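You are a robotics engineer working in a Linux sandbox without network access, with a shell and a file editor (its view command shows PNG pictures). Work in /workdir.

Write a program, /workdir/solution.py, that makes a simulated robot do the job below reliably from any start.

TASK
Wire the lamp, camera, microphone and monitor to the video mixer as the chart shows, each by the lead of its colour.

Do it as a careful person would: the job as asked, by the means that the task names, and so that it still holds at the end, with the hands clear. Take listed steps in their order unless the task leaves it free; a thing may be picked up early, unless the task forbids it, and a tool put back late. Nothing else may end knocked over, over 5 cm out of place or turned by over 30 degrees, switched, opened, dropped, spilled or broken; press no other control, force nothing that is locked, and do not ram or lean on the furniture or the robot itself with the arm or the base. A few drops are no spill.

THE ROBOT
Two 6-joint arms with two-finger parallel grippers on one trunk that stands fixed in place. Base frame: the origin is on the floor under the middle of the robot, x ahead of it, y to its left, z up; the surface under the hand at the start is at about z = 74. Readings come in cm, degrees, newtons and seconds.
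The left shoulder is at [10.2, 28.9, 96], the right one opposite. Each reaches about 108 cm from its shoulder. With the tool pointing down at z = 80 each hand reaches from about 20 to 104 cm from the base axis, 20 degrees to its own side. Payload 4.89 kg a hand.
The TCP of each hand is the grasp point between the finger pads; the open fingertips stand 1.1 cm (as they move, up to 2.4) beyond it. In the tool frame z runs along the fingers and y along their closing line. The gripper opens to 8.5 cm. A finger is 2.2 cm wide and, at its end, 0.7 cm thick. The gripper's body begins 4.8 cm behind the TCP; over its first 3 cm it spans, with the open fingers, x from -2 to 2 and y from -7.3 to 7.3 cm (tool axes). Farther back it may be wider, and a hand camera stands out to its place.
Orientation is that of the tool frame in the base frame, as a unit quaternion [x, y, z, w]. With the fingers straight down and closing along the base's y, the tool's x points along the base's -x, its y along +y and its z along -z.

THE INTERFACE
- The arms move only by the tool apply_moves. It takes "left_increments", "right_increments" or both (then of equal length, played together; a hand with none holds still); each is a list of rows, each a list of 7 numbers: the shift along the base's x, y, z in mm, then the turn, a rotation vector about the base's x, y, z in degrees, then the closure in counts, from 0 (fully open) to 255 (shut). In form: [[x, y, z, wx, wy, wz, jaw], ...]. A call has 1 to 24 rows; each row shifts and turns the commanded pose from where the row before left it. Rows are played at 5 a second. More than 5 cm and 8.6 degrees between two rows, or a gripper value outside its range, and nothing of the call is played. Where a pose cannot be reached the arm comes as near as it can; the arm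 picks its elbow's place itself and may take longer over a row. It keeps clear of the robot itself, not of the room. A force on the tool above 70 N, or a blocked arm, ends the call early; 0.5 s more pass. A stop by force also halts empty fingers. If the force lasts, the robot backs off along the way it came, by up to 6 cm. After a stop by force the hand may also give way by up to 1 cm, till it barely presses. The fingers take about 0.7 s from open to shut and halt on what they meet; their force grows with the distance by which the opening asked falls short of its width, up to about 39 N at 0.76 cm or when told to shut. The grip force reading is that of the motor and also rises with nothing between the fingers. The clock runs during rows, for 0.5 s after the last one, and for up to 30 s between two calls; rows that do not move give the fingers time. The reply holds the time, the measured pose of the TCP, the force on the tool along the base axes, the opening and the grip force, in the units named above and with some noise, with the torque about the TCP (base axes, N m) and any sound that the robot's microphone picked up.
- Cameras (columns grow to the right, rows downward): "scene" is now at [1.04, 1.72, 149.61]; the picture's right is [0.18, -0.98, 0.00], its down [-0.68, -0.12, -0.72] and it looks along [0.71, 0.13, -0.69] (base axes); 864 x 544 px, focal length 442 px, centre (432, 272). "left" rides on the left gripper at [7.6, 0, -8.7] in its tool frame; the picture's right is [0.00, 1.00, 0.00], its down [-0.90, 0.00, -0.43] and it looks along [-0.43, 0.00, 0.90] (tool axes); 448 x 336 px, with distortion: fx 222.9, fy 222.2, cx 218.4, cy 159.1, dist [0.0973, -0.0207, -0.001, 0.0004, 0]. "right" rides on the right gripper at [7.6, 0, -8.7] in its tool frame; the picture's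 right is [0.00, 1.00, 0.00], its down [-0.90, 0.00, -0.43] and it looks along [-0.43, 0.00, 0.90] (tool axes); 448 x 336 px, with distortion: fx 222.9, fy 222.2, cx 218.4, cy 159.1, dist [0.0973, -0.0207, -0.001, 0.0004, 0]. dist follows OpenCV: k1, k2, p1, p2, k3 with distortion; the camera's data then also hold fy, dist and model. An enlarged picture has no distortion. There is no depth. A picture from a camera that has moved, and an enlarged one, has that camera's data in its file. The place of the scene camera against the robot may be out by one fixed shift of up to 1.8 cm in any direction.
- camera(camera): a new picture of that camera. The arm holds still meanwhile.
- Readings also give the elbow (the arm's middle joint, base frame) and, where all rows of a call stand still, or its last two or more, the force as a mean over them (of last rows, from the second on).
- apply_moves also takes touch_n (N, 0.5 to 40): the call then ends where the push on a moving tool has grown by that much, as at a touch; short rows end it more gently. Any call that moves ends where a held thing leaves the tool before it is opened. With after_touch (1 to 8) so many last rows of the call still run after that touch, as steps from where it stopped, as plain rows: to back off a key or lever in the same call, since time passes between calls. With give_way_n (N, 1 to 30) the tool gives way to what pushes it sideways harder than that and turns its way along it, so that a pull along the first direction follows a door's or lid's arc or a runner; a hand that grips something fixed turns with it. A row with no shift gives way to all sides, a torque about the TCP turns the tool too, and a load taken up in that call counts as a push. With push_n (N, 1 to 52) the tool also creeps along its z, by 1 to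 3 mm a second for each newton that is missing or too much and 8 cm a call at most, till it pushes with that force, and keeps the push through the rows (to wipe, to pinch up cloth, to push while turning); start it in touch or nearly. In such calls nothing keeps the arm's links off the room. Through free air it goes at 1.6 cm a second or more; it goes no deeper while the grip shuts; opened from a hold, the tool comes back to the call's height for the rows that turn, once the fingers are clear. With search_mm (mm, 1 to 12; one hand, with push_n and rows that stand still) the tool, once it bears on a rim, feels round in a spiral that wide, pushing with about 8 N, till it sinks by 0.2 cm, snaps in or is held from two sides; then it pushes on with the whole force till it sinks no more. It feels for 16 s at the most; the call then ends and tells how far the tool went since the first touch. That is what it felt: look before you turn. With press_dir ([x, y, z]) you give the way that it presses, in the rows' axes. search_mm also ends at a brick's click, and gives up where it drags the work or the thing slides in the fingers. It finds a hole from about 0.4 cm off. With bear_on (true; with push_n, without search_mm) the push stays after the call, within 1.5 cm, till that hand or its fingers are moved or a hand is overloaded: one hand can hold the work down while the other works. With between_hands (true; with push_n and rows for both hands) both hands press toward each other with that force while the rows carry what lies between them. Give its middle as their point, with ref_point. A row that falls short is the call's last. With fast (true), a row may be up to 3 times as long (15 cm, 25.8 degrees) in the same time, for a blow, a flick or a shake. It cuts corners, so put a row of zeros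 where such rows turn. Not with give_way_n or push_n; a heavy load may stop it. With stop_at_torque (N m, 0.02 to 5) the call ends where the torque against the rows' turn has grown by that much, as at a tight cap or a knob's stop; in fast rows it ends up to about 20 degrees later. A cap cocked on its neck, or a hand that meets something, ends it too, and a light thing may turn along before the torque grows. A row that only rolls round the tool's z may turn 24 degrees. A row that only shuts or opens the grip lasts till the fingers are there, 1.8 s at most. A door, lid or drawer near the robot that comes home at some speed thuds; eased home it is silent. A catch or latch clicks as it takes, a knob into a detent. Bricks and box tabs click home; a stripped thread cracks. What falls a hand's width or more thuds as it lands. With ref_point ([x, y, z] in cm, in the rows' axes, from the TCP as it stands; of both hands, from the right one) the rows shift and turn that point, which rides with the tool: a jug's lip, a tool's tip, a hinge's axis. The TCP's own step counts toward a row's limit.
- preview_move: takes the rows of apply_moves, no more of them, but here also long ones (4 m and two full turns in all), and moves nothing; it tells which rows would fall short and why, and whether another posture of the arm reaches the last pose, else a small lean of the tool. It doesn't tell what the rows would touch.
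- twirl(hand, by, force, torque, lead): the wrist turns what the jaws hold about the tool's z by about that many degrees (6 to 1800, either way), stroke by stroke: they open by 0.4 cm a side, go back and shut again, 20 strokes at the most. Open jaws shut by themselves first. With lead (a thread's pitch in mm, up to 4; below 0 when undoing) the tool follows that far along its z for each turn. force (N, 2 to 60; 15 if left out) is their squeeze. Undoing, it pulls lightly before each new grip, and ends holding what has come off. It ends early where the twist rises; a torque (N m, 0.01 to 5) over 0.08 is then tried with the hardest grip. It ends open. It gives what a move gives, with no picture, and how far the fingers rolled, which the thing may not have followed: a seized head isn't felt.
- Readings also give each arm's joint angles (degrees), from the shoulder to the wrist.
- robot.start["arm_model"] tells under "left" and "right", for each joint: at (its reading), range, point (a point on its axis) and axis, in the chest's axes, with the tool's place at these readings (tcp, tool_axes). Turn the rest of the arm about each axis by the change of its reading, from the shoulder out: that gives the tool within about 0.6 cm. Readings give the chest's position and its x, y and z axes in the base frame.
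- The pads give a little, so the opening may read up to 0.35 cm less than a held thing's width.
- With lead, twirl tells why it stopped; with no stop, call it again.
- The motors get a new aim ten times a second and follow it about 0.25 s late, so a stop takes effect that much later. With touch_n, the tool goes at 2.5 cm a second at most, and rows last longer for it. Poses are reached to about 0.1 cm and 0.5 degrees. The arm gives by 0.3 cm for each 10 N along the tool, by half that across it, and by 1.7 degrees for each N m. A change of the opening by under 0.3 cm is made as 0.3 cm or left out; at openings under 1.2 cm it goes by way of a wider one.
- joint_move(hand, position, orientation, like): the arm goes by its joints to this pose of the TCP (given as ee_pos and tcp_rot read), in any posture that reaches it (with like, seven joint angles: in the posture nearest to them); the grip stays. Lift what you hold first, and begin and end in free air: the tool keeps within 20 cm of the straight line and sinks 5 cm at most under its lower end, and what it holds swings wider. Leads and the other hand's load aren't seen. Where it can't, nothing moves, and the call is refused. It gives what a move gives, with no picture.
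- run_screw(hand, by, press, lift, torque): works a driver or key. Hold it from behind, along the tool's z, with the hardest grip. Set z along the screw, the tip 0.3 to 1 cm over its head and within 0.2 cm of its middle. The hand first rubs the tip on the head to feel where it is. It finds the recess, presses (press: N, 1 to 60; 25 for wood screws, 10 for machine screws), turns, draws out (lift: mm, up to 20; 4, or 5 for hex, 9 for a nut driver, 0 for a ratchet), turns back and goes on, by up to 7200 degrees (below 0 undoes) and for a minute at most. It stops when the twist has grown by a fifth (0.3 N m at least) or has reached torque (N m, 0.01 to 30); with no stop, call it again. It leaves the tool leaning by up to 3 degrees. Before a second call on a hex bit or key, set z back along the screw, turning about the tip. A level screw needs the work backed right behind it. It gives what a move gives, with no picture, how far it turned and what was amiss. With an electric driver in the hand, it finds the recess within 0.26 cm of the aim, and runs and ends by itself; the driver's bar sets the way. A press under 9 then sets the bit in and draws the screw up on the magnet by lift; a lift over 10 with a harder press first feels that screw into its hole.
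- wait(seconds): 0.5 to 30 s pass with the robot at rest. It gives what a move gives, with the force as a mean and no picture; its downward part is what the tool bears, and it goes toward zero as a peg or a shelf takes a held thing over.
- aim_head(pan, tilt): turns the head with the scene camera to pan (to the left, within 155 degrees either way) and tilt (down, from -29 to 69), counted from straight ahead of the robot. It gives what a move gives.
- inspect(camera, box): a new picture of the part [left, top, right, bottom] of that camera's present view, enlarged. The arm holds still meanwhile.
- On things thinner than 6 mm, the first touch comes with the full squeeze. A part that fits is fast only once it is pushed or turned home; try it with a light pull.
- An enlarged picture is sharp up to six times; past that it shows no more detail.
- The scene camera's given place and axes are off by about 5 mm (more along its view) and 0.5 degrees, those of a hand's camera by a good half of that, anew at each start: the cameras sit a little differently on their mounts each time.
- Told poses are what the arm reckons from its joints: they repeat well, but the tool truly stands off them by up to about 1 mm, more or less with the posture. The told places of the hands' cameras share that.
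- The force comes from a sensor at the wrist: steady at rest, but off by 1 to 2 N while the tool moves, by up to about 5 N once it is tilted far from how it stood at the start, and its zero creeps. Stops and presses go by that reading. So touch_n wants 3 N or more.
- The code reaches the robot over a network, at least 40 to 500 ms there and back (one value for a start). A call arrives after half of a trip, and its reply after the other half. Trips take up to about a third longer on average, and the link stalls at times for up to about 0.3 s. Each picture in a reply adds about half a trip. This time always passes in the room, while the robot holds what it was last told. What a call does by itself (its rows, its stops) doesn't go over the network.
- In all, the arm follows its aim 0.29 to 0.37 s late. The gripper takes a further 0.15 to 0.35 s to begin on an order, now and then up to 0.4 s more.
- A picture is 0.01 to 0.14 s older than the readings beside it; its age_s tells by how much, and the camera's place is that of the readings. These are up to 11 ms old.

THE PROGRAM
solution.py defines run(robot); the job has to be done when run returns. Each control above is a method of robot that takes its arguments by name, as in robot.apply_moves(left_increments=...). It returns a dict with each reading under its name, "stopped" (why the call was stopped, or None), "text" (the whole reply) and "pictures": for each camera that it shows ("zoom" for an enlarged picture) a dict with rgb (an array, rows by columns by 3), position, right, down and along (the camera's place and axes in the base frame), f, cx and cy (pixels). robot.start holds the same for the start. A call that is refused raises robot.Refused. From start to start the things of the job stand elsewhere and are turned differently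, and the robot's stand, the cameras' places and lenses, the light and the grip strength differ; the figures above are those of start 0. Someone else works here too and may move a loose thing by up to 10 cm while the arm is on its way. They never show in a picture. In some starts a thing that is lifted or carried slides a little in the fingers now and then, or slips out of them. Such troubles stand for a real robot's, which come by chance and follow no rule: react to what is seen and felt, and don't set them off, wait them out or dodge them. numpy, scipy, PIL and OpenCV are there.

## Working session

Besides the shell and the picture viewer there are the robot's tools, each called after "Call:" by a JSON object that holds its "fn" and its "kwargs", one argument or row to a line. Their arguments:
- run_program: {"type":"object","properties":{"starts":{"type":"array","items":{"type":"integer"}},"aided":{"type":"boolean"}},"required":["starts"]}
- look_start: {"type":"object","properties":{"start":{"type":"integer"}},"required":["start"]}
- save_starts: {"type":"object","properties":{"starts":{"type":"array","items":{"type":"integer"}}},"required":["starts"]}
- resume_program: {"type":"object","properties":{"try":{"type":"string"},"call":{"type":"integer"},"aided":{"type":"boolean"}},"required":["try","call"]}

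Start 0 reads:
time_s: 0.0
left_ee_pos: [64.57, 46.76, 105.05]
left_tcp_rot: [0.0, 1.0, 0.0, 0.0]
left_force: [0.0, 0.0, 0.0]
left_torque: [0.0, 0.0, 0.0]
left_grip_width: 8.52
left_grasp_force: 0.0
left_joint angles: [-17.8, 12.1, 0.0, 90.1, 102.2, 90.0, -17.8]
left_elbow: [14.71, 44.11, 137.61]
right_ee_pos: [67.8, -21.76, 102.54]
right_tcp_rot: [0.0, 1.0, 0.0, 0.0]
right_force: [0.0, 0.0, 0.0]
right_torque: [0.0, 0.0, 0.0]
right_grip_width: 8.52
right_grasp_force: 0.1
right_joint angles: [6.3, 21.3, 0.0, 81.7, 103.0, 90.0, 6.3]
right_elbow: [21.3, -39.6, 135.61]
chest position: [0.0, 0.0, 95.99]
chest axes: [[1.0, 0.0, 0.0], [0.0, 1.0, 0.0], [0.0, 0.0, 1.0]]
head pan, tilt: [10.1, 43.7]
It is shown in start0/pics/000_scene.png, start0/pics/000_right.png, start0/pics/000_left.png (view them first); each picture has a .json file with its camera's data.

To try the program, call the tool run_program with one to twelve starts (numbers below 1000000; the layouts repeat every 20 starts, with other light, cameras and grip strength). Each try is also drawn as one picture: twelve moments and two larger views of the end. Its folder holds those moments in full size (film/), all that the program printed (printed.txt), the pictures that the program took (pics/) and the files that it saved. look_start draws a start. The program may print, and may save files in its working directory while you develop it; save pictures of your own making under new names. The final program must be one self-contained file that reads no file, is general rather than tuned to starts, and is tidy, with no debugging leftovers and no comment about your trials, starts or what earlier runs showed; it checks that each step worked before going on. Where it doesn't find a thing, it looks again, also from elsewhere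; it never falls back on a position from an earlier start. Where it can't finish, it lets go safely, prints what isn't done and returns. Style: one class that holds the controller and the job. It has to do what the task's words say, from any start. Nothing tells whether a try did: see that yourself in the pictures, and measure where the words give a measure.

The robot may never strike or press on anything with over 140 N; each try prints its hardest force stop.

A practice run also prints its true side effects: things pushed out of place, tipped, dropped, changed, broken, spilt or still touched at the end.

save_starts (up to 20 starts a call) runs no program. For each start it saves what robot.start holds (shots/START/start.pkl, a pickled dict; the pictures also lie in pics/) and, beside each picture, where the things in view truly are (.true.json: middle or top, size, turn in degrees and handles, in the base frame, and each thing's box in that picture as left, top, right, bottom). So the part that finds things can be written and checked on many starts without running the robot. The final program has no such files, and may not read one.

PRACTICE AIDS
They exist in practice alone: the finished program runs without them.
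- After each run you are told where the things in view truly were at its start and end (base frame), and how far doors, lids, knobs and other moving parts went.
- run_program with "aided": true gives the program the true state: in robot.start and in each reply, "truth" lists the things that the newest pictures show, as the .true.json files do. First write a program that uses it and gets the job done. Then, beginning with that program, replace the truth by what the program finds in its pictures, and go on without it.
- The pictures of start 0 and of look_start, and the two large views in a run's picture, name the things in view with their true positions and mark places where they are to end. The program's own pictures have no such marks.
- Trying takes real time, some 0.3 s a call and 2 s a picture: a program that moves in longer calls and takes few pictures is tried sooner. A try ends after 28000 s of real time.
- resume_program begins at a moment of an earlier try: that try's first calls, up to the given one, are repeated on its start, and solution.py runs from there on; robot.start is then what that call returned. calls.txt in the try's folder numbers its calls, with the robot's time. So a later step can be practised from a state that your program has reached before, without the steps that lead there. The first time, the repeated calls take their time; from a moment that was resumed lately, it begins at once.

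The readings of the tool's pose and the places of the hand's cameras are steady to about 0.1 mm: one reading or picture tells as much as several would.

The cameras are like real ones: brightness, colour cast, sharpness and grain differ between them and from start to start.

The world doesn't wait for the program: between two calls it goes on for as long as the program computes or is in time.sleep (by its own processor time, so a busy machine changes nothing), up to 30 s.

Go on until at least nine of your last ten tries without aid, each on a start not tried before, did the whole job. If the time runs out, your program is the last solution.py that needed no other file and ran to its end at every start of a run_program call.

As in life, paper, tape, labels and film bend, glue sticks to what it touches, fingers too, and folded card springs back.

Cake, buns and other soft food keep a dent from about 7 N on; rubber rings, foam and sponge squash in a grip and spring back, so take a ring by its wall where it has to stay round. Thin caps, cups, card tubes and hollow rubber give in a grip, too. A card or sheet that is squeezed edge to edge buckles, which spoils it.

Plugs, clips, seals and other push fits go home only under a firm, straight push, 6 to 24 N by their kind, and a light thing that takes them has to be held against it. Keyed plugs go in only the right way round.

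```bash
cd /workdir; ls -laR . | head -50; cat start0/pics/*.json; nproc; free -g; python3 -c "import cv2, numpy, scipy; print(cv2.__version__, numpy.__version__, scipy.__version__)"
```

```text
.:
total 16
drwxr-xr-x  4 agent agent 4096 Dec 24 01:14 .
drwxr-xr-x 22 root  root  4096 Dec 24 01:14 ..
drwxr-xr-x  2 agent agent 4096 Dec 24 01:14 pics
drwxr-xr-x  3 agent agent 4096 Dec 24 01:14 start0

./pics:
total 8
drwxr-xr-x 2 agent agent 4096 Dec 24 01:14 .
drwxr-xr-x 4 agent agent 4096 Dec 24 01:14 ..

./start0:
total 12
drwxr-xr-x 3 agent agent 4096 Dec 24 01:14 .
drwxr-xr-x 4 agent agent 4096 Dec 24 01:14 ..
drwxr-xr-x 2 agent agent 4096 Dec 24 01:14 pics

./start0/pics:
total 1096
drwxr-xr-x 2 agent agent   4096 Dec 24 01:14 .
drwxr-xr-x 3 agent agent   4096 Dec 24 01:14 ..
-rw-r--r-- 1 agent agent    266 Jan  1  1970 000_left.json
-rw-r--r-- 1 agent agent 236380 Jan  1  1970 000_left.png
-rw-r--r-- 1 agent agent    273 Jan  1  1970 000_right.json
-rw-r--r-- 1 agent agent 185914 Jan  1  1970 000_right.png
-rw-r--r-- 1 agent agent    192 Jan  1  1970 000_scene.json
-rw-r--r-- 1 agent agent 674643 Jan  1  1970 000_scene.png
{"position": [57.0, 46.76, 113.7], "right": [-0.0004, 1.0, -0.001], "down": [0.9029, 0.0008, 0.43], "along": [0.43, -0.0007, -0.9029], "f": 222.9, "cx": 218.4, "cy": 159.1, "fy": 222.2, "dist": [0.0973, -0.0207, -0.001, 0.0004, 0], "model": "radial", "age_s": 0.021}{"position": [60.24, -21.65, 111.19], "right": [0.0009, 1.0, -0.0015], "down": [0.9031, -0.0001, 0.4295], "along": [0.4295, -0.0018, -0.9031], "f": 222.9, "cx": 218.4, "cy": 159.1, "fy": 222.2, "dist": [0.0973, -0.0207, -0.001, 0.0004, 0], "model": "radial", "age_s": 0.03}{"position": [1.04, 1.72, 149.61], "right": [0.1758, -0.9844, 0.0], "down": [-0.68, -0.1214, -0.7231], "along": [0.7118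, 0.1271, -0.6907], "f": 441.8, "cx": 432.0, "cy": 272.0, "age_s": 0.037}2
               total        used        free      shared  buff/cache   available
Mem:               3           0           3           0           0           3
Swap:              0           0           0
4.12.0 2.3.5 1.16.1
```

View /workdir/start0/pics/000_scene.png

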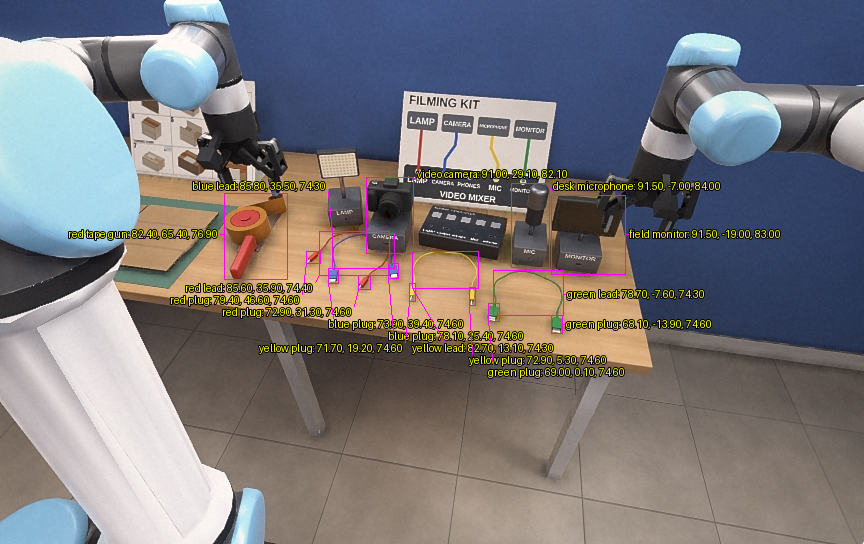

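View /workdir/start0/pics/000_right.png

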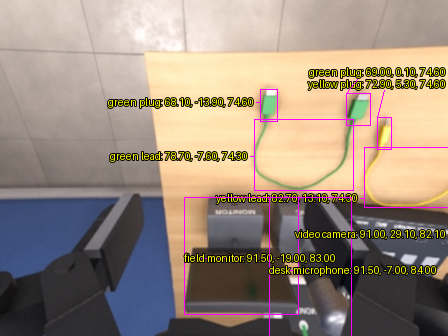

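View /workdir/start0/pics/000_left.png

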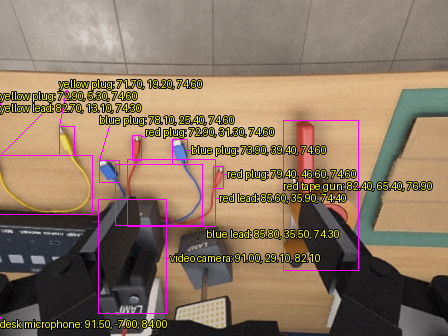

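Call:
{"fn": "save_starts", "kwargs": {
  "starts": [0,1,2,3,4,5,6,7,8,9,10,11,12,13,14,15,16,17,18,19]
}}

```text
shots/0: start.pkl, pics/000_scene.true.json, pics/000_right.true.json, pics/000_left.true.json
shots/1: start.pkl, pics/000_scene.true.json, pics/000_right.true.json, pics/000_left.true.json
shots/2: start.pkl, pics/000_scene.true.json, pics/000_right.true.json, pics/000_left.true.json
shots/3: start.pkl, pics/000_scene.true.json, pics/000_right.true.json, pics/000_left.true.json
shots/4: start.pkl, pics/000_scene.true.json, pics/000_right.true.json, pics/000_left.true.json
shots/5: start.pkl, pics/000_scene.true.json, pics/000_right.true.json, pics/000_left.true.json
shots/6: start.pkl, pics/000_scene.true.json, pics/000_right.true.json, pics/000_left.true.json
shots/7: start.pkl, pics/000_scene.true.json, pics/000_right.true.json, pics/000_left.true.json
shots/8: start.pkl, pics/000_scene.true.json, pics/000_right.true.json, pics/000_left.true.json
shots/9: start.pkl, pics/000_scene.true.json, pics/000_right.true.json, pics/000_left.true.json
shots/10: start.pkl, pics/000_scene.true.json, pics/000_right.true.json, pics/000_left.true.json
shots/11: start.pkl, pics/000_scene.true.json, pics/000_right.true.json, pics/000_left.true.json
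shots/12: start.pkl, pics/000_scene.true.json, pics/000_right.true.json, pics/000_left.true.json
shots/13: start.pkl, pics/000_scene.true.json, pics/000_right.true.json, pics/000_left.true.json
shots/14: start.pkl, pics/000_scene.true.json, pics/000_right.true.json, pics/000_left.true.json
shots/15: start.pkl, pics/000_scene.true.json, pics/000_right.true.json, pics/000_left.true.json
shots/16: start.pkl, pics/000_scene.true.json, pics/000_right.true.json, pics/000_left.true.json
shots/17: start.pkl, pics/000_scene.true.json, pics/000_right.true.json, pics/000_left.true.json
shots/18: start.pkl, pics/000_scene.true.json, pics/000_right.true.json, pics/000_left.true.json
shots/19: start.pkl, pics/000_scene.true.json, pics/000_right.true.json, pics/000_left.true.json
```

```bash
cd /workdir; ls shots/0/pics; cat shots/0/pics/000_scene.true.json; echo; python3 -c "
import pickle
d=pickle.load(open('shots/0/start.pkl','rb'))
for k,v in d.items():
    if k=='pictures':
        for c,p in v.items(): print(c,{a:(b if a!='rgb' else b.shape) for a,b in p.items()})
    else: print(k,v)
"
```

```text
000_left.json
000_left.png
000_left.true.json
000_right.json
000_right.png
000_right.true.json
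000_scene.json
000_scene.png
000_scene.true.json
{"time_s": 0.0, "things": [{"name": "red lead", "centre": [85.6, 35.9, 74.4], "corners": [[75.1, 30.8, 74.6], [84.7, 28.4, 74.2], [90.6, 40.6, 74.7], [81.5, 45.9, 74.6]], "top_z": 74.7, "box": [319, 231, 389, 275]}, {"name": "red plug", "centre": [79.4, 46.6, 74.6], "size": [1.2, 1.2, 5.0], "yaw": -107.0, "tilt": 90, "foot_top_z": [74.0, 75.2], "box": [306, 251, 320, 263]}, {"name": "red plug", "centre": [72.9, 31.3, 74.6], "size": [1.2, 1.2, 5.0], "yaw": -104.0, "tilt": 90, "foot_top_z": [74.0, 75.2], "box": [358, 275, 370, 289]}, {"name": "blue lead", "centre": [85.8, 35.5, 74.3], "corners": [[76.1, 39.9, 74.6], [80.2, 26.2, 74.6], [90.5, 31.7, 74.2], [85.6, 42.6, 74.2]], "top_z": 74.7, "box": [332, 233, 394, 268]}, {"name": "blue plug", "centre": [73.9, 39.4, 74.6], "size": [2.1, 1.2, 4.9], "yaw": -77.0, "tilt": 90, "foot_top_z": [74.0, 75.2], "box": [328, 268, 338, 283]}, {"name": "blue plug", "centre": [78.1, 25.4, 74.6], "size": [2.1, 1.2, 4.9], "yaw": -69.0, "tilt": 90, "foot_top_z": [74.0, 75.2], "box": [388, 263, 398, 278]}, {"name": "yellow lead", "centre": [82.7, 13.1, 74.3], "corners": [[74.2, 19.4, 74.6], [75.4, 5.5, 74.6], [86.5, 7.8, 74.2], [85.1, 19.3, 74.2]], "top_z": 74.7, "box": [412, 251, 478, 288]}, {"name": "yellow plug", "centre": [72.9, 5.3, 74.6], "size": [1.2, 1.2, 5.4], "yaw": -85.0, "tilt": 90, "foot_top_z": [74.0, 75.2], "box": [469, 287, 475, 305]}, {"name": "yellow plug", "centre": [71.7, 19.2, 74.6], "size": [1.2, 1.2, 5.4], "yaw": -85.0, "tilt": 90, "foot_top_z": [74.0, 75.2], "box": [409, 283, 415, 301]}, {"name": "green lead", "centre": [78.7, -7.6, 74.3], "corners": [[70.3, -14.1, 74.6], [81.0, -14.2, 74.2], [82.8, -3.1, 74.2], [71.2, -0.1, 74.6]], "top_z": 74.7, "box": [493, 270, 563, 315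]}, {"name": "green plug", "centre": [68.1, -13.9, 74.6], "size": [2.1, 1.2, 4.9], "yaw": -94.0, "tilt": 90, "foot_top_z": [74.0, 75.2], "box": [551, 315, 562, 333]}, {"name": "green plug", "centre": [69.0, 0.1, 74.6], "size": [2.1, 1.2, 4.9], "yaw": -94.0, "tilt": 90, "foot_top_z": [74.0, 75.2], "box": [488, 303, 499, 321]}, {"name": "field monitor", "centre": [91.5, -19.0, 83.0], "size": [15.0, 11.0, 18.0], "yaw": -90.0, "tilt": 0, "foot_top_z": [74.0, 92.0], "box": [551, 195, 625, 274]}, {"name": "desk microphone", "centre": [91.5, -7.0, 84.0], "size": [8.0, 11.0, 20.0], "yaw": -90.0, "tilt": 0, "foot_top_z": [74.0, 94.0], "box": [511, 183, 549, 267]}, {"name": "red tape gun", "centre": [82.4, 65.4, 76.9], "size": [30.7, 12.5, 5.8], "yaw": 10.0, "tilt": 0, "foot_top_z": [74.0, 79.8], "handles": [[73.5, 62.1, 76.9]], "box": [224, 193, 287, 279]}, {"name": "video camera", "centre": [91.0, 29.1, 82.1], "size": [11.2, 12.0, 16.1], "yaw": -87.0, "tilt": 0, "foot_top_z": [74.0, 90.2], "box": [366, 177, 413, 253]}]}
stopped None
text time_s: 0.0
left_ee_pos: [64.57, 46.76, 105.05]
left_tcp_rot: [0.0, 1.0, 0.0, 0.0]
left_force: [0.0, 0.0, 0.0]
left_torque: [0.0, 0.0, 0.0]
left_grip_width: 8.52
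left_grasp_force: 0.0
left_joint angles: [-17.8, 12.1, 0.0, 90.1, 102.2, 90.0, -17.8]
left_elbow: [14.71, 44.11, 137.61]
right_ee_pos: [67.8, -21.76, 102.54]
right_tcp_rot: [0.0, 1.0, 0.0, 0.0]
right_force: [0.0, 0.0, 0.0]
right_torque: [0.0, 0.0, 0.0]
right_grip_width: 8.52
right_grasp_force: 0.1
right_joint angles: [6.3, 21.3, 0.0, 81.7, 103.0, 90.0, 6.3]
right_elbow: [21.3, -39.6, 135.61]
chest position: [0.0, 0.0, 95.99]
chest axes: [[1.0, 0.0, 0.0], [0.0, 1.0, 0.0], [0.0, 0.0, 1.0]]
head pan, tilt: [10.1, 43.7]
time_s 0.0
left_ee_pos [64.57, 46.76, 105.05]
left_tcp_rot [0.0, 1.0, 0.0, 0.0]
left_force [0.0, 0.0, 0.0]
left_torque [0.0, 0.0, 0.0]
left_grip_width 8.52
left_grasp_force 0.0
left_joint angles [-17.8, 12.1, 0.0, 90.1, 102.2, 90.0, -17.8]
left_elbow [14.71, 44.11, 137.61]
right_ee_pos [67.8, -21.76, 102.54]
right_tcp_rot [0.0, 1.0, 0.0, 0.0]
right_force [0.0, 0.0, 0.0]
right_torque [0.0, 0.0, 0.0]
right_grip_width 8.52
right_grasp_force 0.1
right_joint angles [6.3, 21.3, 0.0, 81.7, 103.0, 90.0, 6.3]
right_elbow [21.3, -39.6, 135.61]
chest position [0.0, 0.0, 95.99]
chest axes [[1.0, 0.0, 0.0], [0.0, 1.0, 0.0], [0.0, 0.0, 1.0]]
head pan, tilt [10.1, 43.7]
scene {'position': array([  1.04,   1.72, 149.61]), 'right': array([ 0.1758, -0.9844,  0.    ]), 'down': array([-0.68  , -0.1214, -0.7231]), 'along': array([ 0.7118,  0.1271, -0.6907]), 'f': 441.8, 'cx': 432.0, 'cy': 272.0, 'age_s': 0.037, 'rgb': (544, 864, 3)}
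right {'position': array([ 60.24, -21.65, 111.19]), 'right': array([ 9.0e-04,  1.0e+00, -1.5e-03]), 'down': array([ 9.031e-01, -1.000e-04,  4.295e-01]), 'along': array([ 0.4295, -0.0018, -0.9031]), 'f': 222.9, 'cx': 218.4, 'cy': 159.1, 'fy': 222.2, 'dist': array([ 0.0973, -0.0207, -0.001 ,  0.0004,  0.    ]), 'model': 'radial', 'age_s': 0.03, 'rgb': (336, 448, 3)}
left {'position': array([ 57.  ,  46.76, 113.7 ]), 'right': array([-4.e-04,  1.e+00, -1.e-03]), 'down': array([9.029e-01, 8.000e-04, 4.300e-01]), 'along': array([ 4.300e-01, -7.000e-04, -9.029e-01]), 'f': 222.9, 'cx': 218.4, 'cy': 159.1, 'fy': 222.2, 'dist': array([ 0.0973, -0.0207, -0.001 ,  0.0004,  0.    ]), 'model': 'radial', 'age_s': 0.021, 'rgb': (336, 448, 3)}
arm_model {'left': {'at': [-17.83, 12.11, 0.0, 90.12, 102.24, 90.0, -17.79], 'range': [[-170.0, 170.0], [-95.0, 112.0], [0.0, 0.0], [2.0, 164.0], [-66.0, 273.0], [-170.0, 170.0], [-175.0, 175.0]], 'point': [[6.0, 42.0, 0.0], [10.23, 28.86, 0.0], [10.23, 28.86, 0.0], [14.7, 44.06, 41.55], [51.17, 55.8, 33.25], [55.06, 43.71, 33.25], [64.58, 46.77, 23.25]], 'axis': [[0.0, 0.0, -1.0], [-0.3063, 0.952, 0.0], [0.0, 0.0, 0.0], [-0.3063, 0.952, 0.0], [0.3063, -0.952, 0.0], [0.952, 0.3063, 0.0], [0.0, 0.0, 1.0]], 'slides': [False, False, False, False, False, False, False], 'tcp': [64.58, 46.77, 9.04], 'tool_axes': [[-1.0, -0.0007, 0.0], [-0.0007, 1.0, 0.0], [0.0, 0.0, -1.0]]}, 'right': {'at': [6.25, 21.32, 0.0, 81.73, 103.02, 90.01, 6.28], 'range': [[-170.0, 170.0], [-95.0, 112.0], [0.0, 0.0], [2.0, 164.0], [-66.0, 273.0], [-170.0, 170.0], [-175.0, 175.0]], 'point': [[6.0, -42.0, 0.0], [4.5, -28.28, 0.0], [4.5, -28.28, 0.0], [21.29, -39.62, 39.59], [59.25, -35.46, 30.74], [57.86, -22.84, 30.74], [67.8, -21.75, 20.74]], 'axis': [[0.0, 0.0, 1.0], [-0.1089, 0.9941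, 0.0], [0.0, 0.0, 0.0], [-0.1089, 0.9941, 0.0], [0.1089, -0.9941, 0.0], [-0.9941, -0.1089, 0.0005], [-0.0004, -0.0003, -1.0]], 'slides': [False, False, False, False, False, False, False], 'tcp': [67.79, -21.76, 6.53], 'tool_axes': [[-1.0, 0.0005, 0.0004], [0.0005, 1.0, -0.0003], [-0.0004, -0.0003, -1.0]]}}
```

View /workdir/shots/0/pics/000_scene.png

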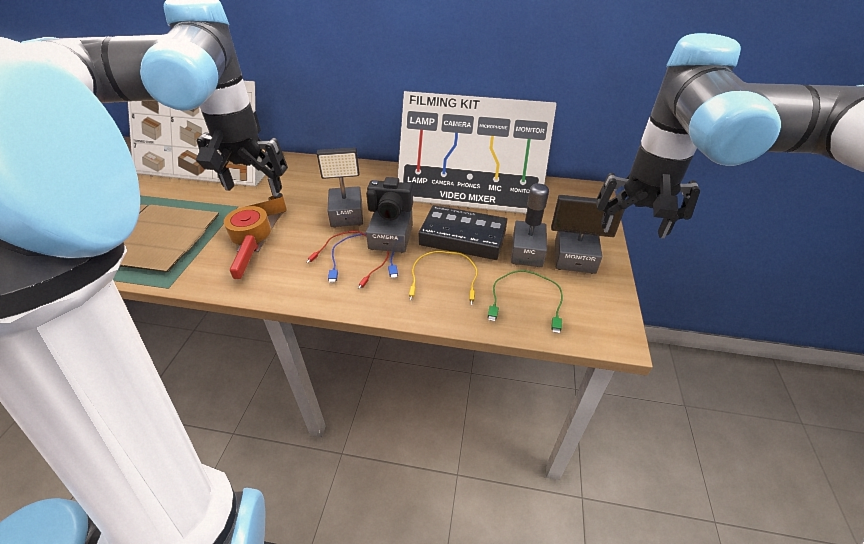

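```bash
cd /workdir; mkdir -p my; python3 -c "
import cv2, numpy as np
for k in range(2):
    ims=[cv2.resize(cv2.imread(f'shots/{i}/pics/000_scene.png')[40:400,130:730],(600,360)) for i in range(k*10,k*10+10)]
    for i,im in enumerate(ims): cv2.putText(im,str(k*10+i),(5,25),0,1,(0,255,255),2)
    ims+= [ims[0]*0]*2
    cv2.imwrite(f'my/m{k}.png',np.vstack([np.hstack(ims[r*3:r*3+3]) for r in range(4)]))
"
python3 -c "
import json,pickle
for i in range(20):
    d=pickle.load(open(f'shots/{i}/start.pkl','rb'))
    print(i,d['left_ee_pos'],d['right_ee_pos'],d['chest position'],d['head pan, tilt'],d['scene']['position'],d['scene']['f'],d['left']['f'])
    seen={}
    for c in ['scene','left','right']:
        for t in json.load(open(f'shots/{i}/pics/000_{c}.true.json'))['things']:
            seen[(t['name'],tuple(t['centre']))]=t
    print('   ','; '.join(f\"{t['name']} {t['centre']} {t.get('yaw')}\" + (f\" {t['size'][0]}x{t['size'][2]}\" if 'plug' in t['name'] else '') for t in seen.values() if 'lead' not in t['name']))
" | head -24
```

```text
Traceback (most recent call last):
  File "<string>", line 5, in <module>
    print(i,d['left_ee_pos'],d['right_ee_pos'],d['chest position'],d['head pan, tilt'],d['scene']['position'],d['scene']['f'],d['left']['f'])
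                                                                                       ~^^^^^^^^^
KeyError: 'scene'
```

View /workdir/my/m0.png

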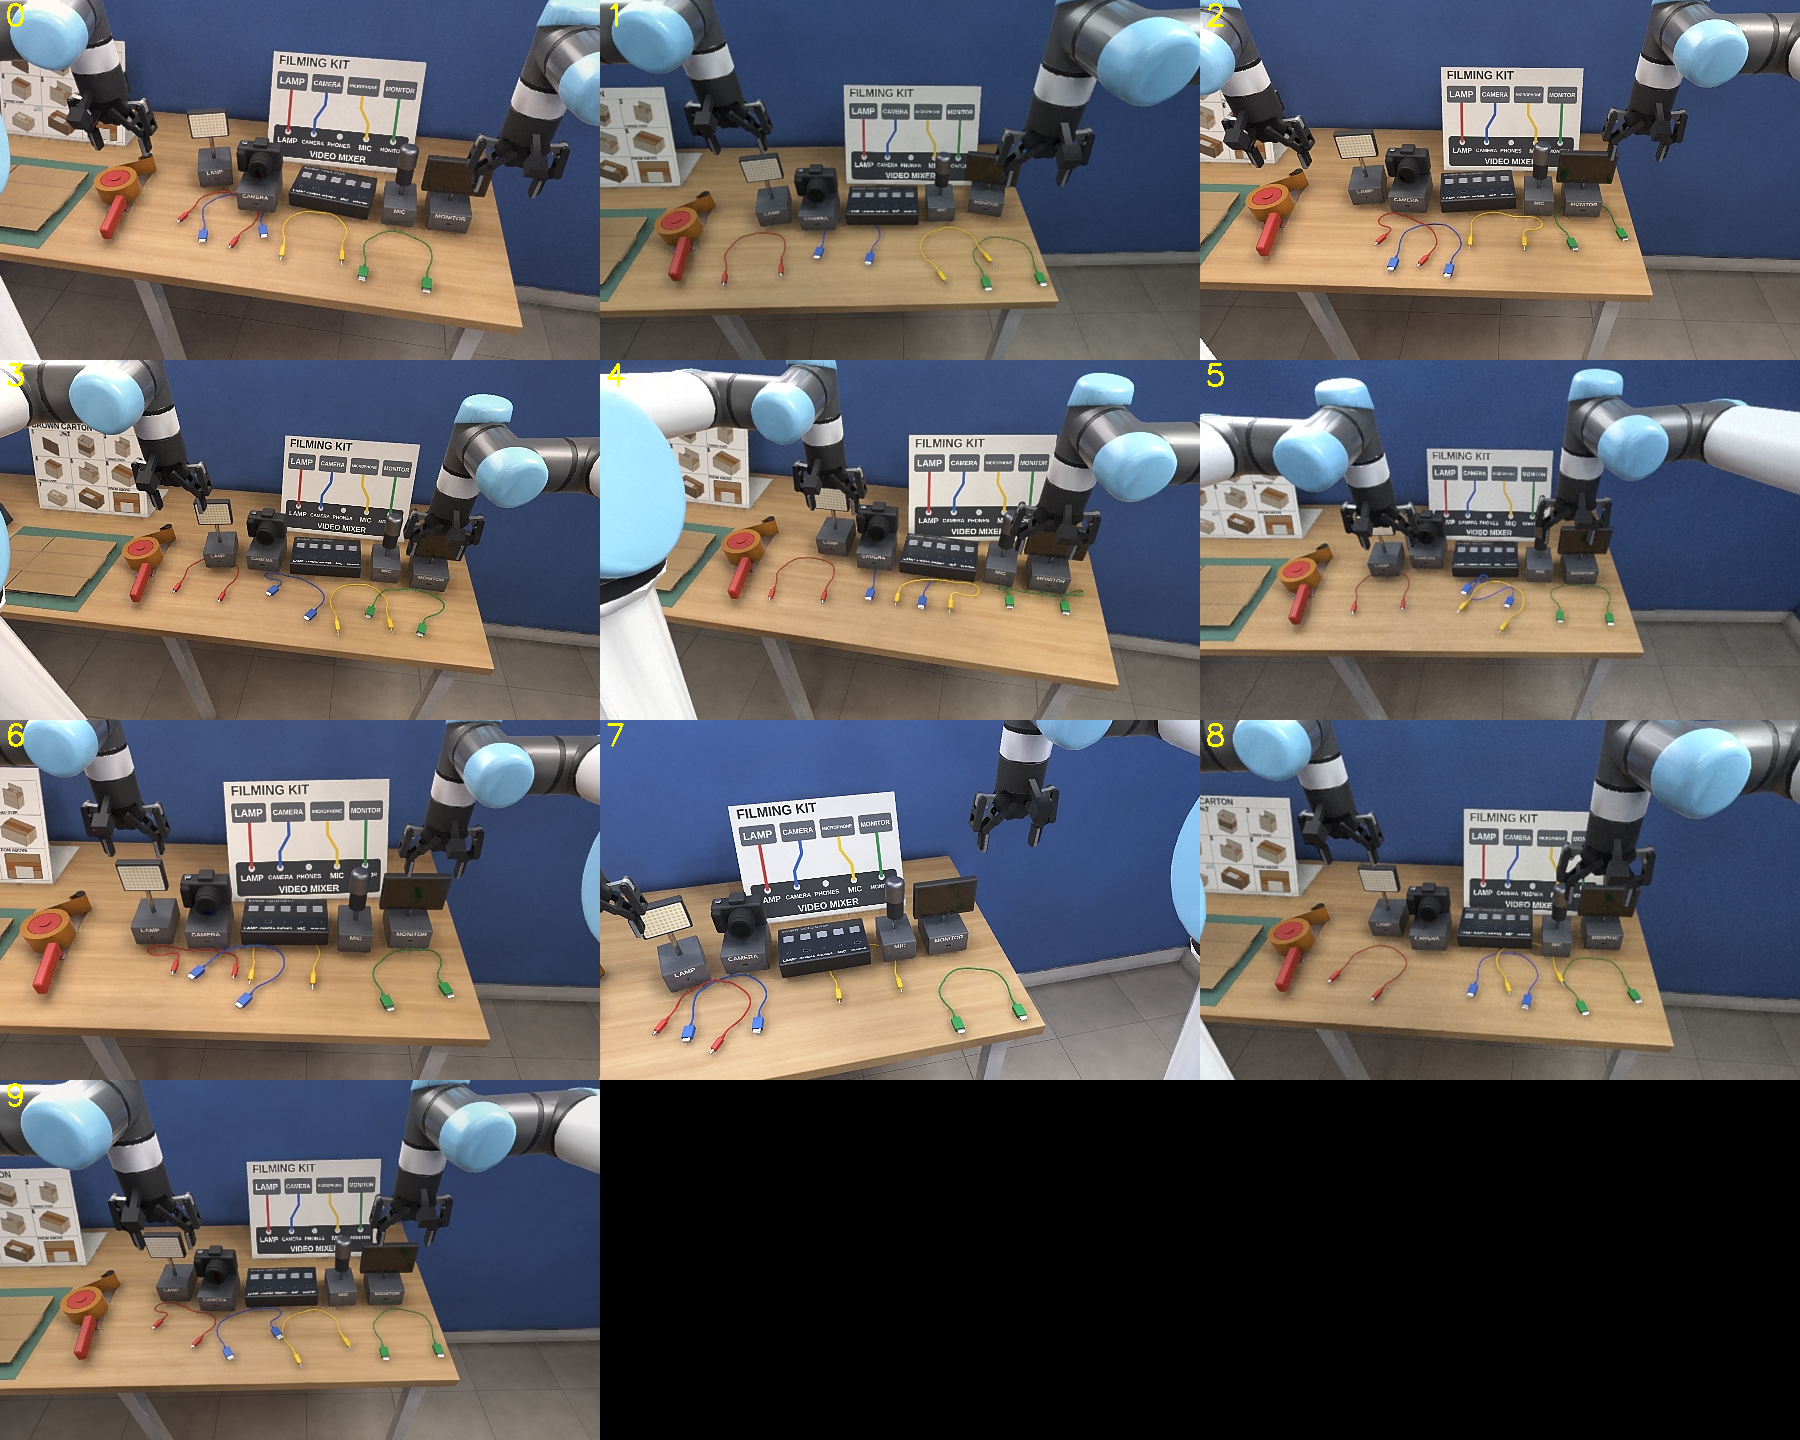

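View /workdir/my/m1.png

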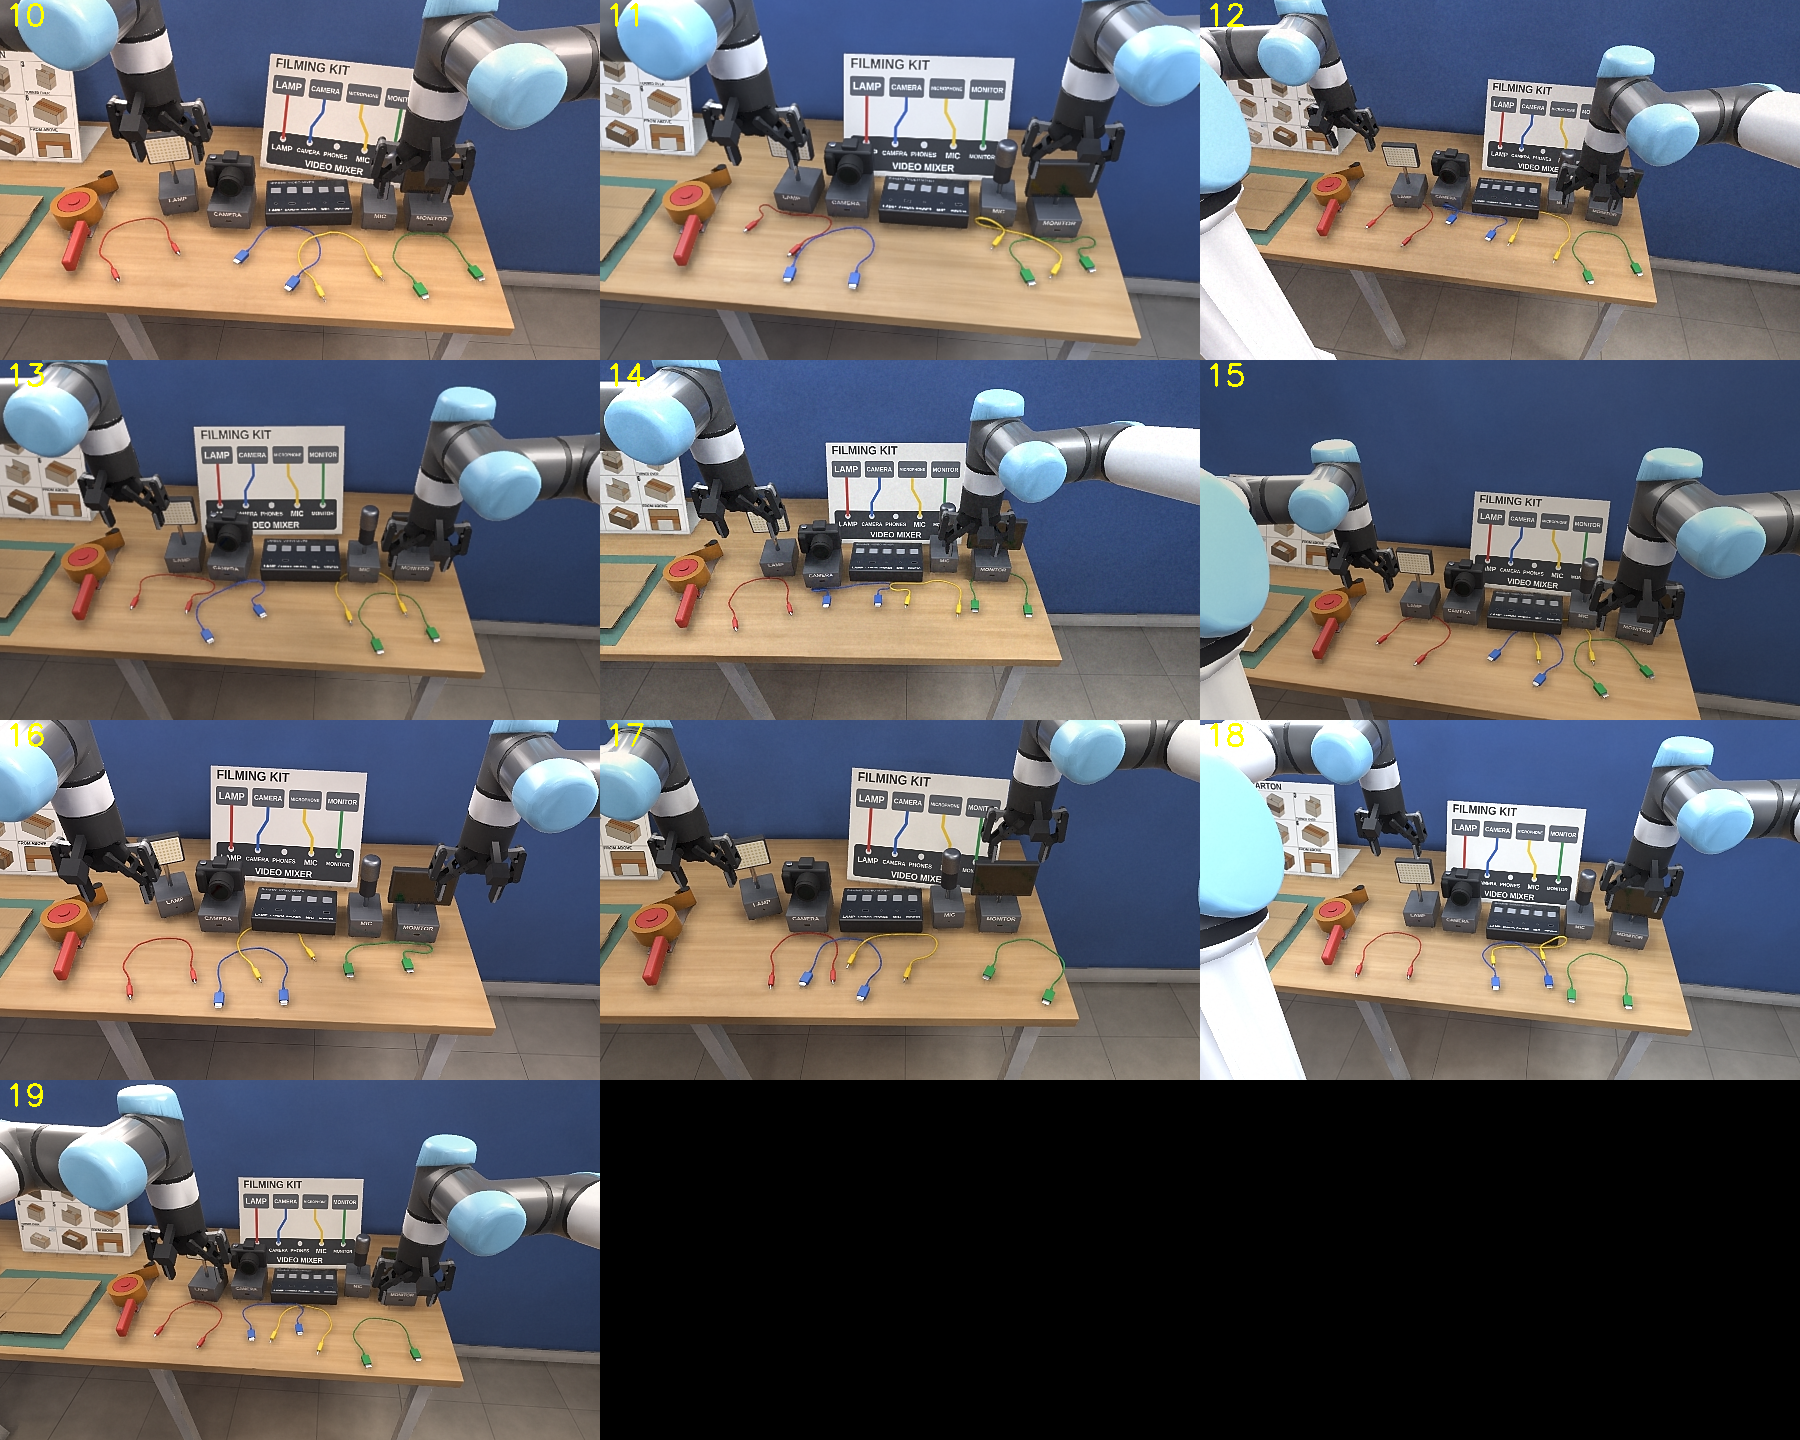

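```bash
cd /workdir; 
python3 -c "
import json,pickle
for i in range(20):
    d=pickle.load(open(f'shots/{i}/start.pkl','rb'))
    P=d['pictures']
    print(i,d['left_ee_pos'],d['right_ee_pos'],d['chest position'][2],P['scene']['position'],P['scene']['f'],P['left']['f'])
    seen={}
    for c in ['scene','left','right']:
        for t in json.load(open(f'shots/{i}/pics/000_{c}.true.json'))['things']:
            seen[(t['name'],tuple(t.get('centre',[])))]=t
    print('   ','; '.join(f\"{t['name'].split()[-1][:4]} {t.get('centre')} {t.get('yaw')}\"  for t in seen.values() if 'lead' not in t['name'] and 'plug' not in t['name'] and 'gun' not in t['name']))
    print('   ','; '.join(f\"{t['name'][0]} {t.get('centre')[0]:.0f} {t.get('centre')[1]:.0f} {t.get('yaw'):.0f}\"+('' if t['tilt']==90 else f\" T{t['tilt']}\")  for t in seen.values() if 'plug' in t['name']))
" 
cat > solution.py <<'E'
def run(robot):
    for b in ([310,140,420,270],[410,190,520,270],[500,180,620,280],[300,230,410,300],[400,270,510,330],[470,290,580,340],[400,85,560,215]):
        r=robot.inspect(camera="scene",box=b)
        p=r["pictures"]["zoom"]
        print({k:(v if k!='rgb' else v.shape) for k,v in p.items()})
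    print(r["text"])
    print(r.get("truth"))
E
```

```text
0 [64.57, 46.76, 105.05] [67.8, -21.76, 102.54] 95.99 [  1.04   1.72 149.61] 441.8 222.9
    moni [91.5, -19.0, 83.0] -90.0; micr [91.5, -7.0, 84.0] -90.0; came [91.0, 29.1, 82.1] -87.0
    r 79 47 -107; r 73 31 -104; b 74 39 -77; b 78 25 -69; y 73 5 -85; y 72 19 -85; g 68 -14 -94; g 69 0 -94
1 [64.68, 31.86, 109.04] [51.16, -22.75, 110.41] 96.0 [  0.98  -0.17 149.28] 366.1 222.9
    came [81.8, 23.3, 82.1] -91.0; lamp [83.8, 37.1, 84.2] -80.0
    r 59 45 -79; r 62 31 -79; b 67 22 -100; b 65 8 -100; y 64 -23 -66 T89; y 58 -10 -66; g 57 -35 -86; g 56 -21 -85
2 [62.23, 45.07, 104.4] [66.45, -23.7, 105.01] 96.0 [  1.07   0.34 149.41] 397.1 222.9
    moni [86.4, -19.0, 83.1] -90.0; micr [86.5, -7.0, 84.0] -90.0; lamp [89.7, 42.1, 84.2] -81.0; came [87.0, 29.0, 82.0] -90.0
    r 70 34 -119; r 64 22 -119; b 62 29 -96; b 61 15 -96; y 70 -3 -89; y 70 11 -89; g 75 -29 -74; g 71 -16 -74
3 [58.56, 35.18, 107.8] [61.21, -18.36, 99.45] 95.99 [  0.8    1.34 149.13] 353.2 222.9
    moni [80.1, -24.4, 83.0] -92.0; micr [81.5, -12.0, 84.0] -90.0; lamp [81.0, 38.4, 84.3] -81.0; came [81.9, 24.0, 82.0] -92.0
    r 66 48 -97; r 64 34 -97; b 68 20 -122; b 61 8 -122; y 60 -13 -79; y 58 0 -79; g 60 -22 -107; g 64 -8 -107
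4 [64.96, 28.06, 102.36] [59.64, -15.4, 101.49] 96.01 [  0.72   1.74 149.11] 382.0 222.9
    came [82.1, 23.5, 82.1] -87.0; lamp [85.4, 36.7, 84.2] -90.0; micr [81.7, -11.5, 84.0] -94.0; moni [81.5, -24.0, 83.0] -90.0
    r 62 48 -84; r 63 34 -84; b 67 22 -91; b 66 8 -91; y 67 1 -89; y 66 15 -89; g 71 -28 -88; g 71 -14 -88
5 [57.06, 23.68, 104.15] [58.08, -14.31, 105.37] 95.99 [ 9.300e-01 -5.000e-02  1.492e+02] 335.6 222.9
    micr [81.5, -12.0, 84.0] -90.0; moni [80.9, -24.7, 83.0] -89.0; lamp [83.6, 36.9, 84.3] -88.0; came [87.9, 23.9, 82.0] -92.0
    r 65 43 -84; r 66 29 -84; b 73 10 -111; b 68 -3 -111; y 58 -1 -121; y 65 11 -121 T89; g 62 -31 -93; g 62 -17 -93
6 [71.13, 32.73, 103.14] [71.21, -24.36, 99.91] 96.02 [  1.01   0.26 149.31] 436.7 222.9
    moni [81.1, -24.6, 83.0] -89.0; lamp [80.1, 36.9, 84.2] -87.0; micr [79.3, -11.6, 84.0] -91.0; came [79.6, 23.6, 82.0] -87.0
    r 67 30 -93; r 67 16 -93; b 66 24 -123; b 58 13 -123; y 65 -2 -93; y 65 12 -93; g 63 -31 -73; g 59 -18 -73
7 [64.14, 33.76, 102.82] [65.08, -34.29, 110.05] 95.98 [  1.03  -2.08 149.69] 443.0 222.9
    lamp [83.4, 32.6, 84.2] -75.0; moni [81.5, -29.0, 83.0] -90.0; came [86.1, 18.5, 82.0] -93.0
    r 68 36 -119; r 60 24 -120; b 65 30 -96; b 64 16 -95; y 68 -15 -89; y 68 -1 -89; g 55 -39 -88; g 54 -25 -88
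8 [65.98, 37.08, 108.97] [55.09, -10.17, 110.35] 96.01 [  1.03   0.77 149.38] 375.7 222.9
    came [82.0, 28.5, 82.0] -87.0; lamp [86.2, 41.8, 84.2] -89.0; micr [81.5, -7.0, 84.0] -90.0; moni [85.3, -19.8, 83.0] -88.0
    r 64 51 -111; r 59 38 -111; b 63 14 -100; b 60 0 -100; y 68 -8 -72; y 64 5 -73; g 64 -26 -70; g 59 -13 -70
9 [58.11, 25.18, 110.07] [61.93, -20.54, 107.04] 96.0 [  0.94  -0.15 149.21] 362.3 222.9
    moni [81.5, -24.0, 83.0] -90.0; micr [81.4, -11.3, 84.0] -86.0; came [80.8, 24.2, 82.0] -92.0; lamp [84.7, 37.4, 84.2] -92.0
    r 70 40 -119; r 64 28 -119; b 60 20 -61; b 66 7 -61; y 62 -12 -68; y 57 1 -68; g 59 -35 -88; g 59 -21 -88
10 [56.11, 26.12, 108.77] [54.56, -12.92, 104.55] 96.0 [  0.93   0.76 149.23] 429.6 222.9
    micr [81.5, -12.0, 84.0] -90.0; came [80.1, 24.0, 82.0] -90.0; moni [81.5, -24.0, 83.0] -90.0; lamp [83.9, 38.7, 84.2] -74.0
    r 58 46 -52; r 67 35 -52; b 65 20 -119; b 58 7 -119 T89; y 63 -11 -63; y 56 1 -63; g 64 -33 -66; g 58 -20 -66
11 [55.77, 29.78, 106.86] [62.27, -17.88, 102.86] 96.02 [  0.91   1.06 149.25] 447.0 222.9
    moni [80.7, -24.5, 83.0] -86.0; micr [83.3, -11.7, 84.0] -91.0; lamp [83.3, 36.6, 84.2] -94.0; came [83.2, 23.8, 82.0] -89.0
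    r 72 46 -117; r 66 33 -117; b 59 33 -91; b 58 19 -91; y 65 -24 -120; y 72 -12 -120; g 68 -31 -70; g 63 -18 -70
12 [64.19, 45.35, 103.9] [55.06, -10.37, 101.15] 96.02 [  0.66   1.34 148.93] 334.6 222.9
    lamp [79.4, 41.6, 84.3] -86.0; came [81.8, 28.4, 82.0] -92.0; moni [81.8, -20.7, 83.0] -97.0
    r 65 50 -112; r 60 37 -112; b 71 26 -110; b 66 13 -110; y 61 -7 -107; y 65 6 -107; g 60 -29 -71; g 56 -15 -71
13 [59.3, 34.49, 104.32] [56.32, -18.53, 99.66] 96.01 [  0.83   0.68 149.07] 396.7 222.9
    micr [81.6, -12.0, 84.1] -90.0; lamp [82.0, 36.5, 84.2] -84.0; moni [83.1, -25.1, 83.0] -90.0; came [80.2, 23.5, 82.0] -92.0
    r 65 46 -92; r 64 32 -92; b 56 25 -52; b 64 14 -52; y 67 -22 -75 T88; y 64 -8 -75; g 60 -28 -72; g 56 -14 -72
14 [55.78, 29.2, 107.36] [59.71, -13.84, 99.93] 96.01 [9.0000e-01 8.0000e-02 1.4915e+02] 368.0 222.9
    moni [82.0, -24.7, 83.1] -92.0; micr [85.7, -11.3, 84.0] -91.0; came [79.6, 23.6, 82.0] -86.0; mixe [82.5, 5.5, 76.4] -90.0
    r 60 44 -67; r 65 31 -67; b 68 21 -88; b 69 7 -88; y 66 -14 -102; y 68 -1 -102; g 66 -33 -96; g 67 -19 -96
15 [64.33, 42.58, 100.38] [55.02, -10.86, 104.43] 96.0 [  1.66   1.78 150.77] 394.3 222.9
    lamp [88.8, 41.9, 84.3] -89.0; came [89.1, 28.6, 82.1] -90.0; moni [89.2, -21.0, 83.0] -98.0
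    r 73 48 -113; r 68 35 -113; b 72 16 -117; b 66 4 -117; y 76 -9 -81 T87; y 74 5 -82; g 73 -22 -57; g 66 -11 -57
16 [54.33, 31.11, 107.01] [63.32, -25.94, 102.23] 96.0 [  1.02   0.38 149.34] 439.2 222.9
    moni [85.4, -24.5, 83.0] -92.0; micr [86.5, -12.0, 84.0] -90.0; came [87.0, 24.0, 82.0] -90.0
    r 61 41 -69; r 66 28 -69; b 60 20 -84; b 61 7 -84; y 74 1 -60; y 67 13 -61; g 72 -22 -81; g 70 -8 -81
17 [63.05, 36.91, 100.67] [67.13, -21.67, 103.8] 96.01 [  0.84   0.16 149.06] 417.4 222.9
    moni [81.9, -24.3, 83.0] -91.0; micr [83.3, -11.4, 84.0] -87.0; came [82.0, 24.0, 82.1] -90.0; lamp [87.1, 38.3, 84.2] -69.0
    r 60 30 -84; r 62 16 -84; b 61 22 -107; b 57 9 -106; y 62 -1 -107; y 66 12 -107; g 56 -32 -119; g 63 -20 -119
18 [68.45, 34.12, 105.26] [60.72, -17.66, 102.08] 96.01 [  0.81   1.14 149.11] 357.7 222.9
    lamp [82.2, 36.5, 84.2] -86.0; came [82.0, 24.0, 82.0] -90.0; moni [81.6, -25.5, 83.0] -97.0; micr [83.3, -11.2, 84.0] -91.0
    r 58 48 -86; r 59 34 -86; b 58 10 -80; b 61 -3 -80; y 69 -1 -76; y 66 12 -76; g 57 -23 -91; g 57 -9 -91
19 [50.63, 24.01, 109.17] [53.45, -16.8, 103.12] 95.98 [  1.11   0.72 149.5 ] 347.9 222.9
    moni [88.2, -24.4, 83.0] -88.0; micr [91.2, -11.5, 84.0] -93.0
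    r 66 47 -104; r 63 34 -104; b 67 20 -76; b 70 6 -76; y 64 -0 -104; y 67 13 -104; g 63 -26 -77; g 60 -13 -77
```

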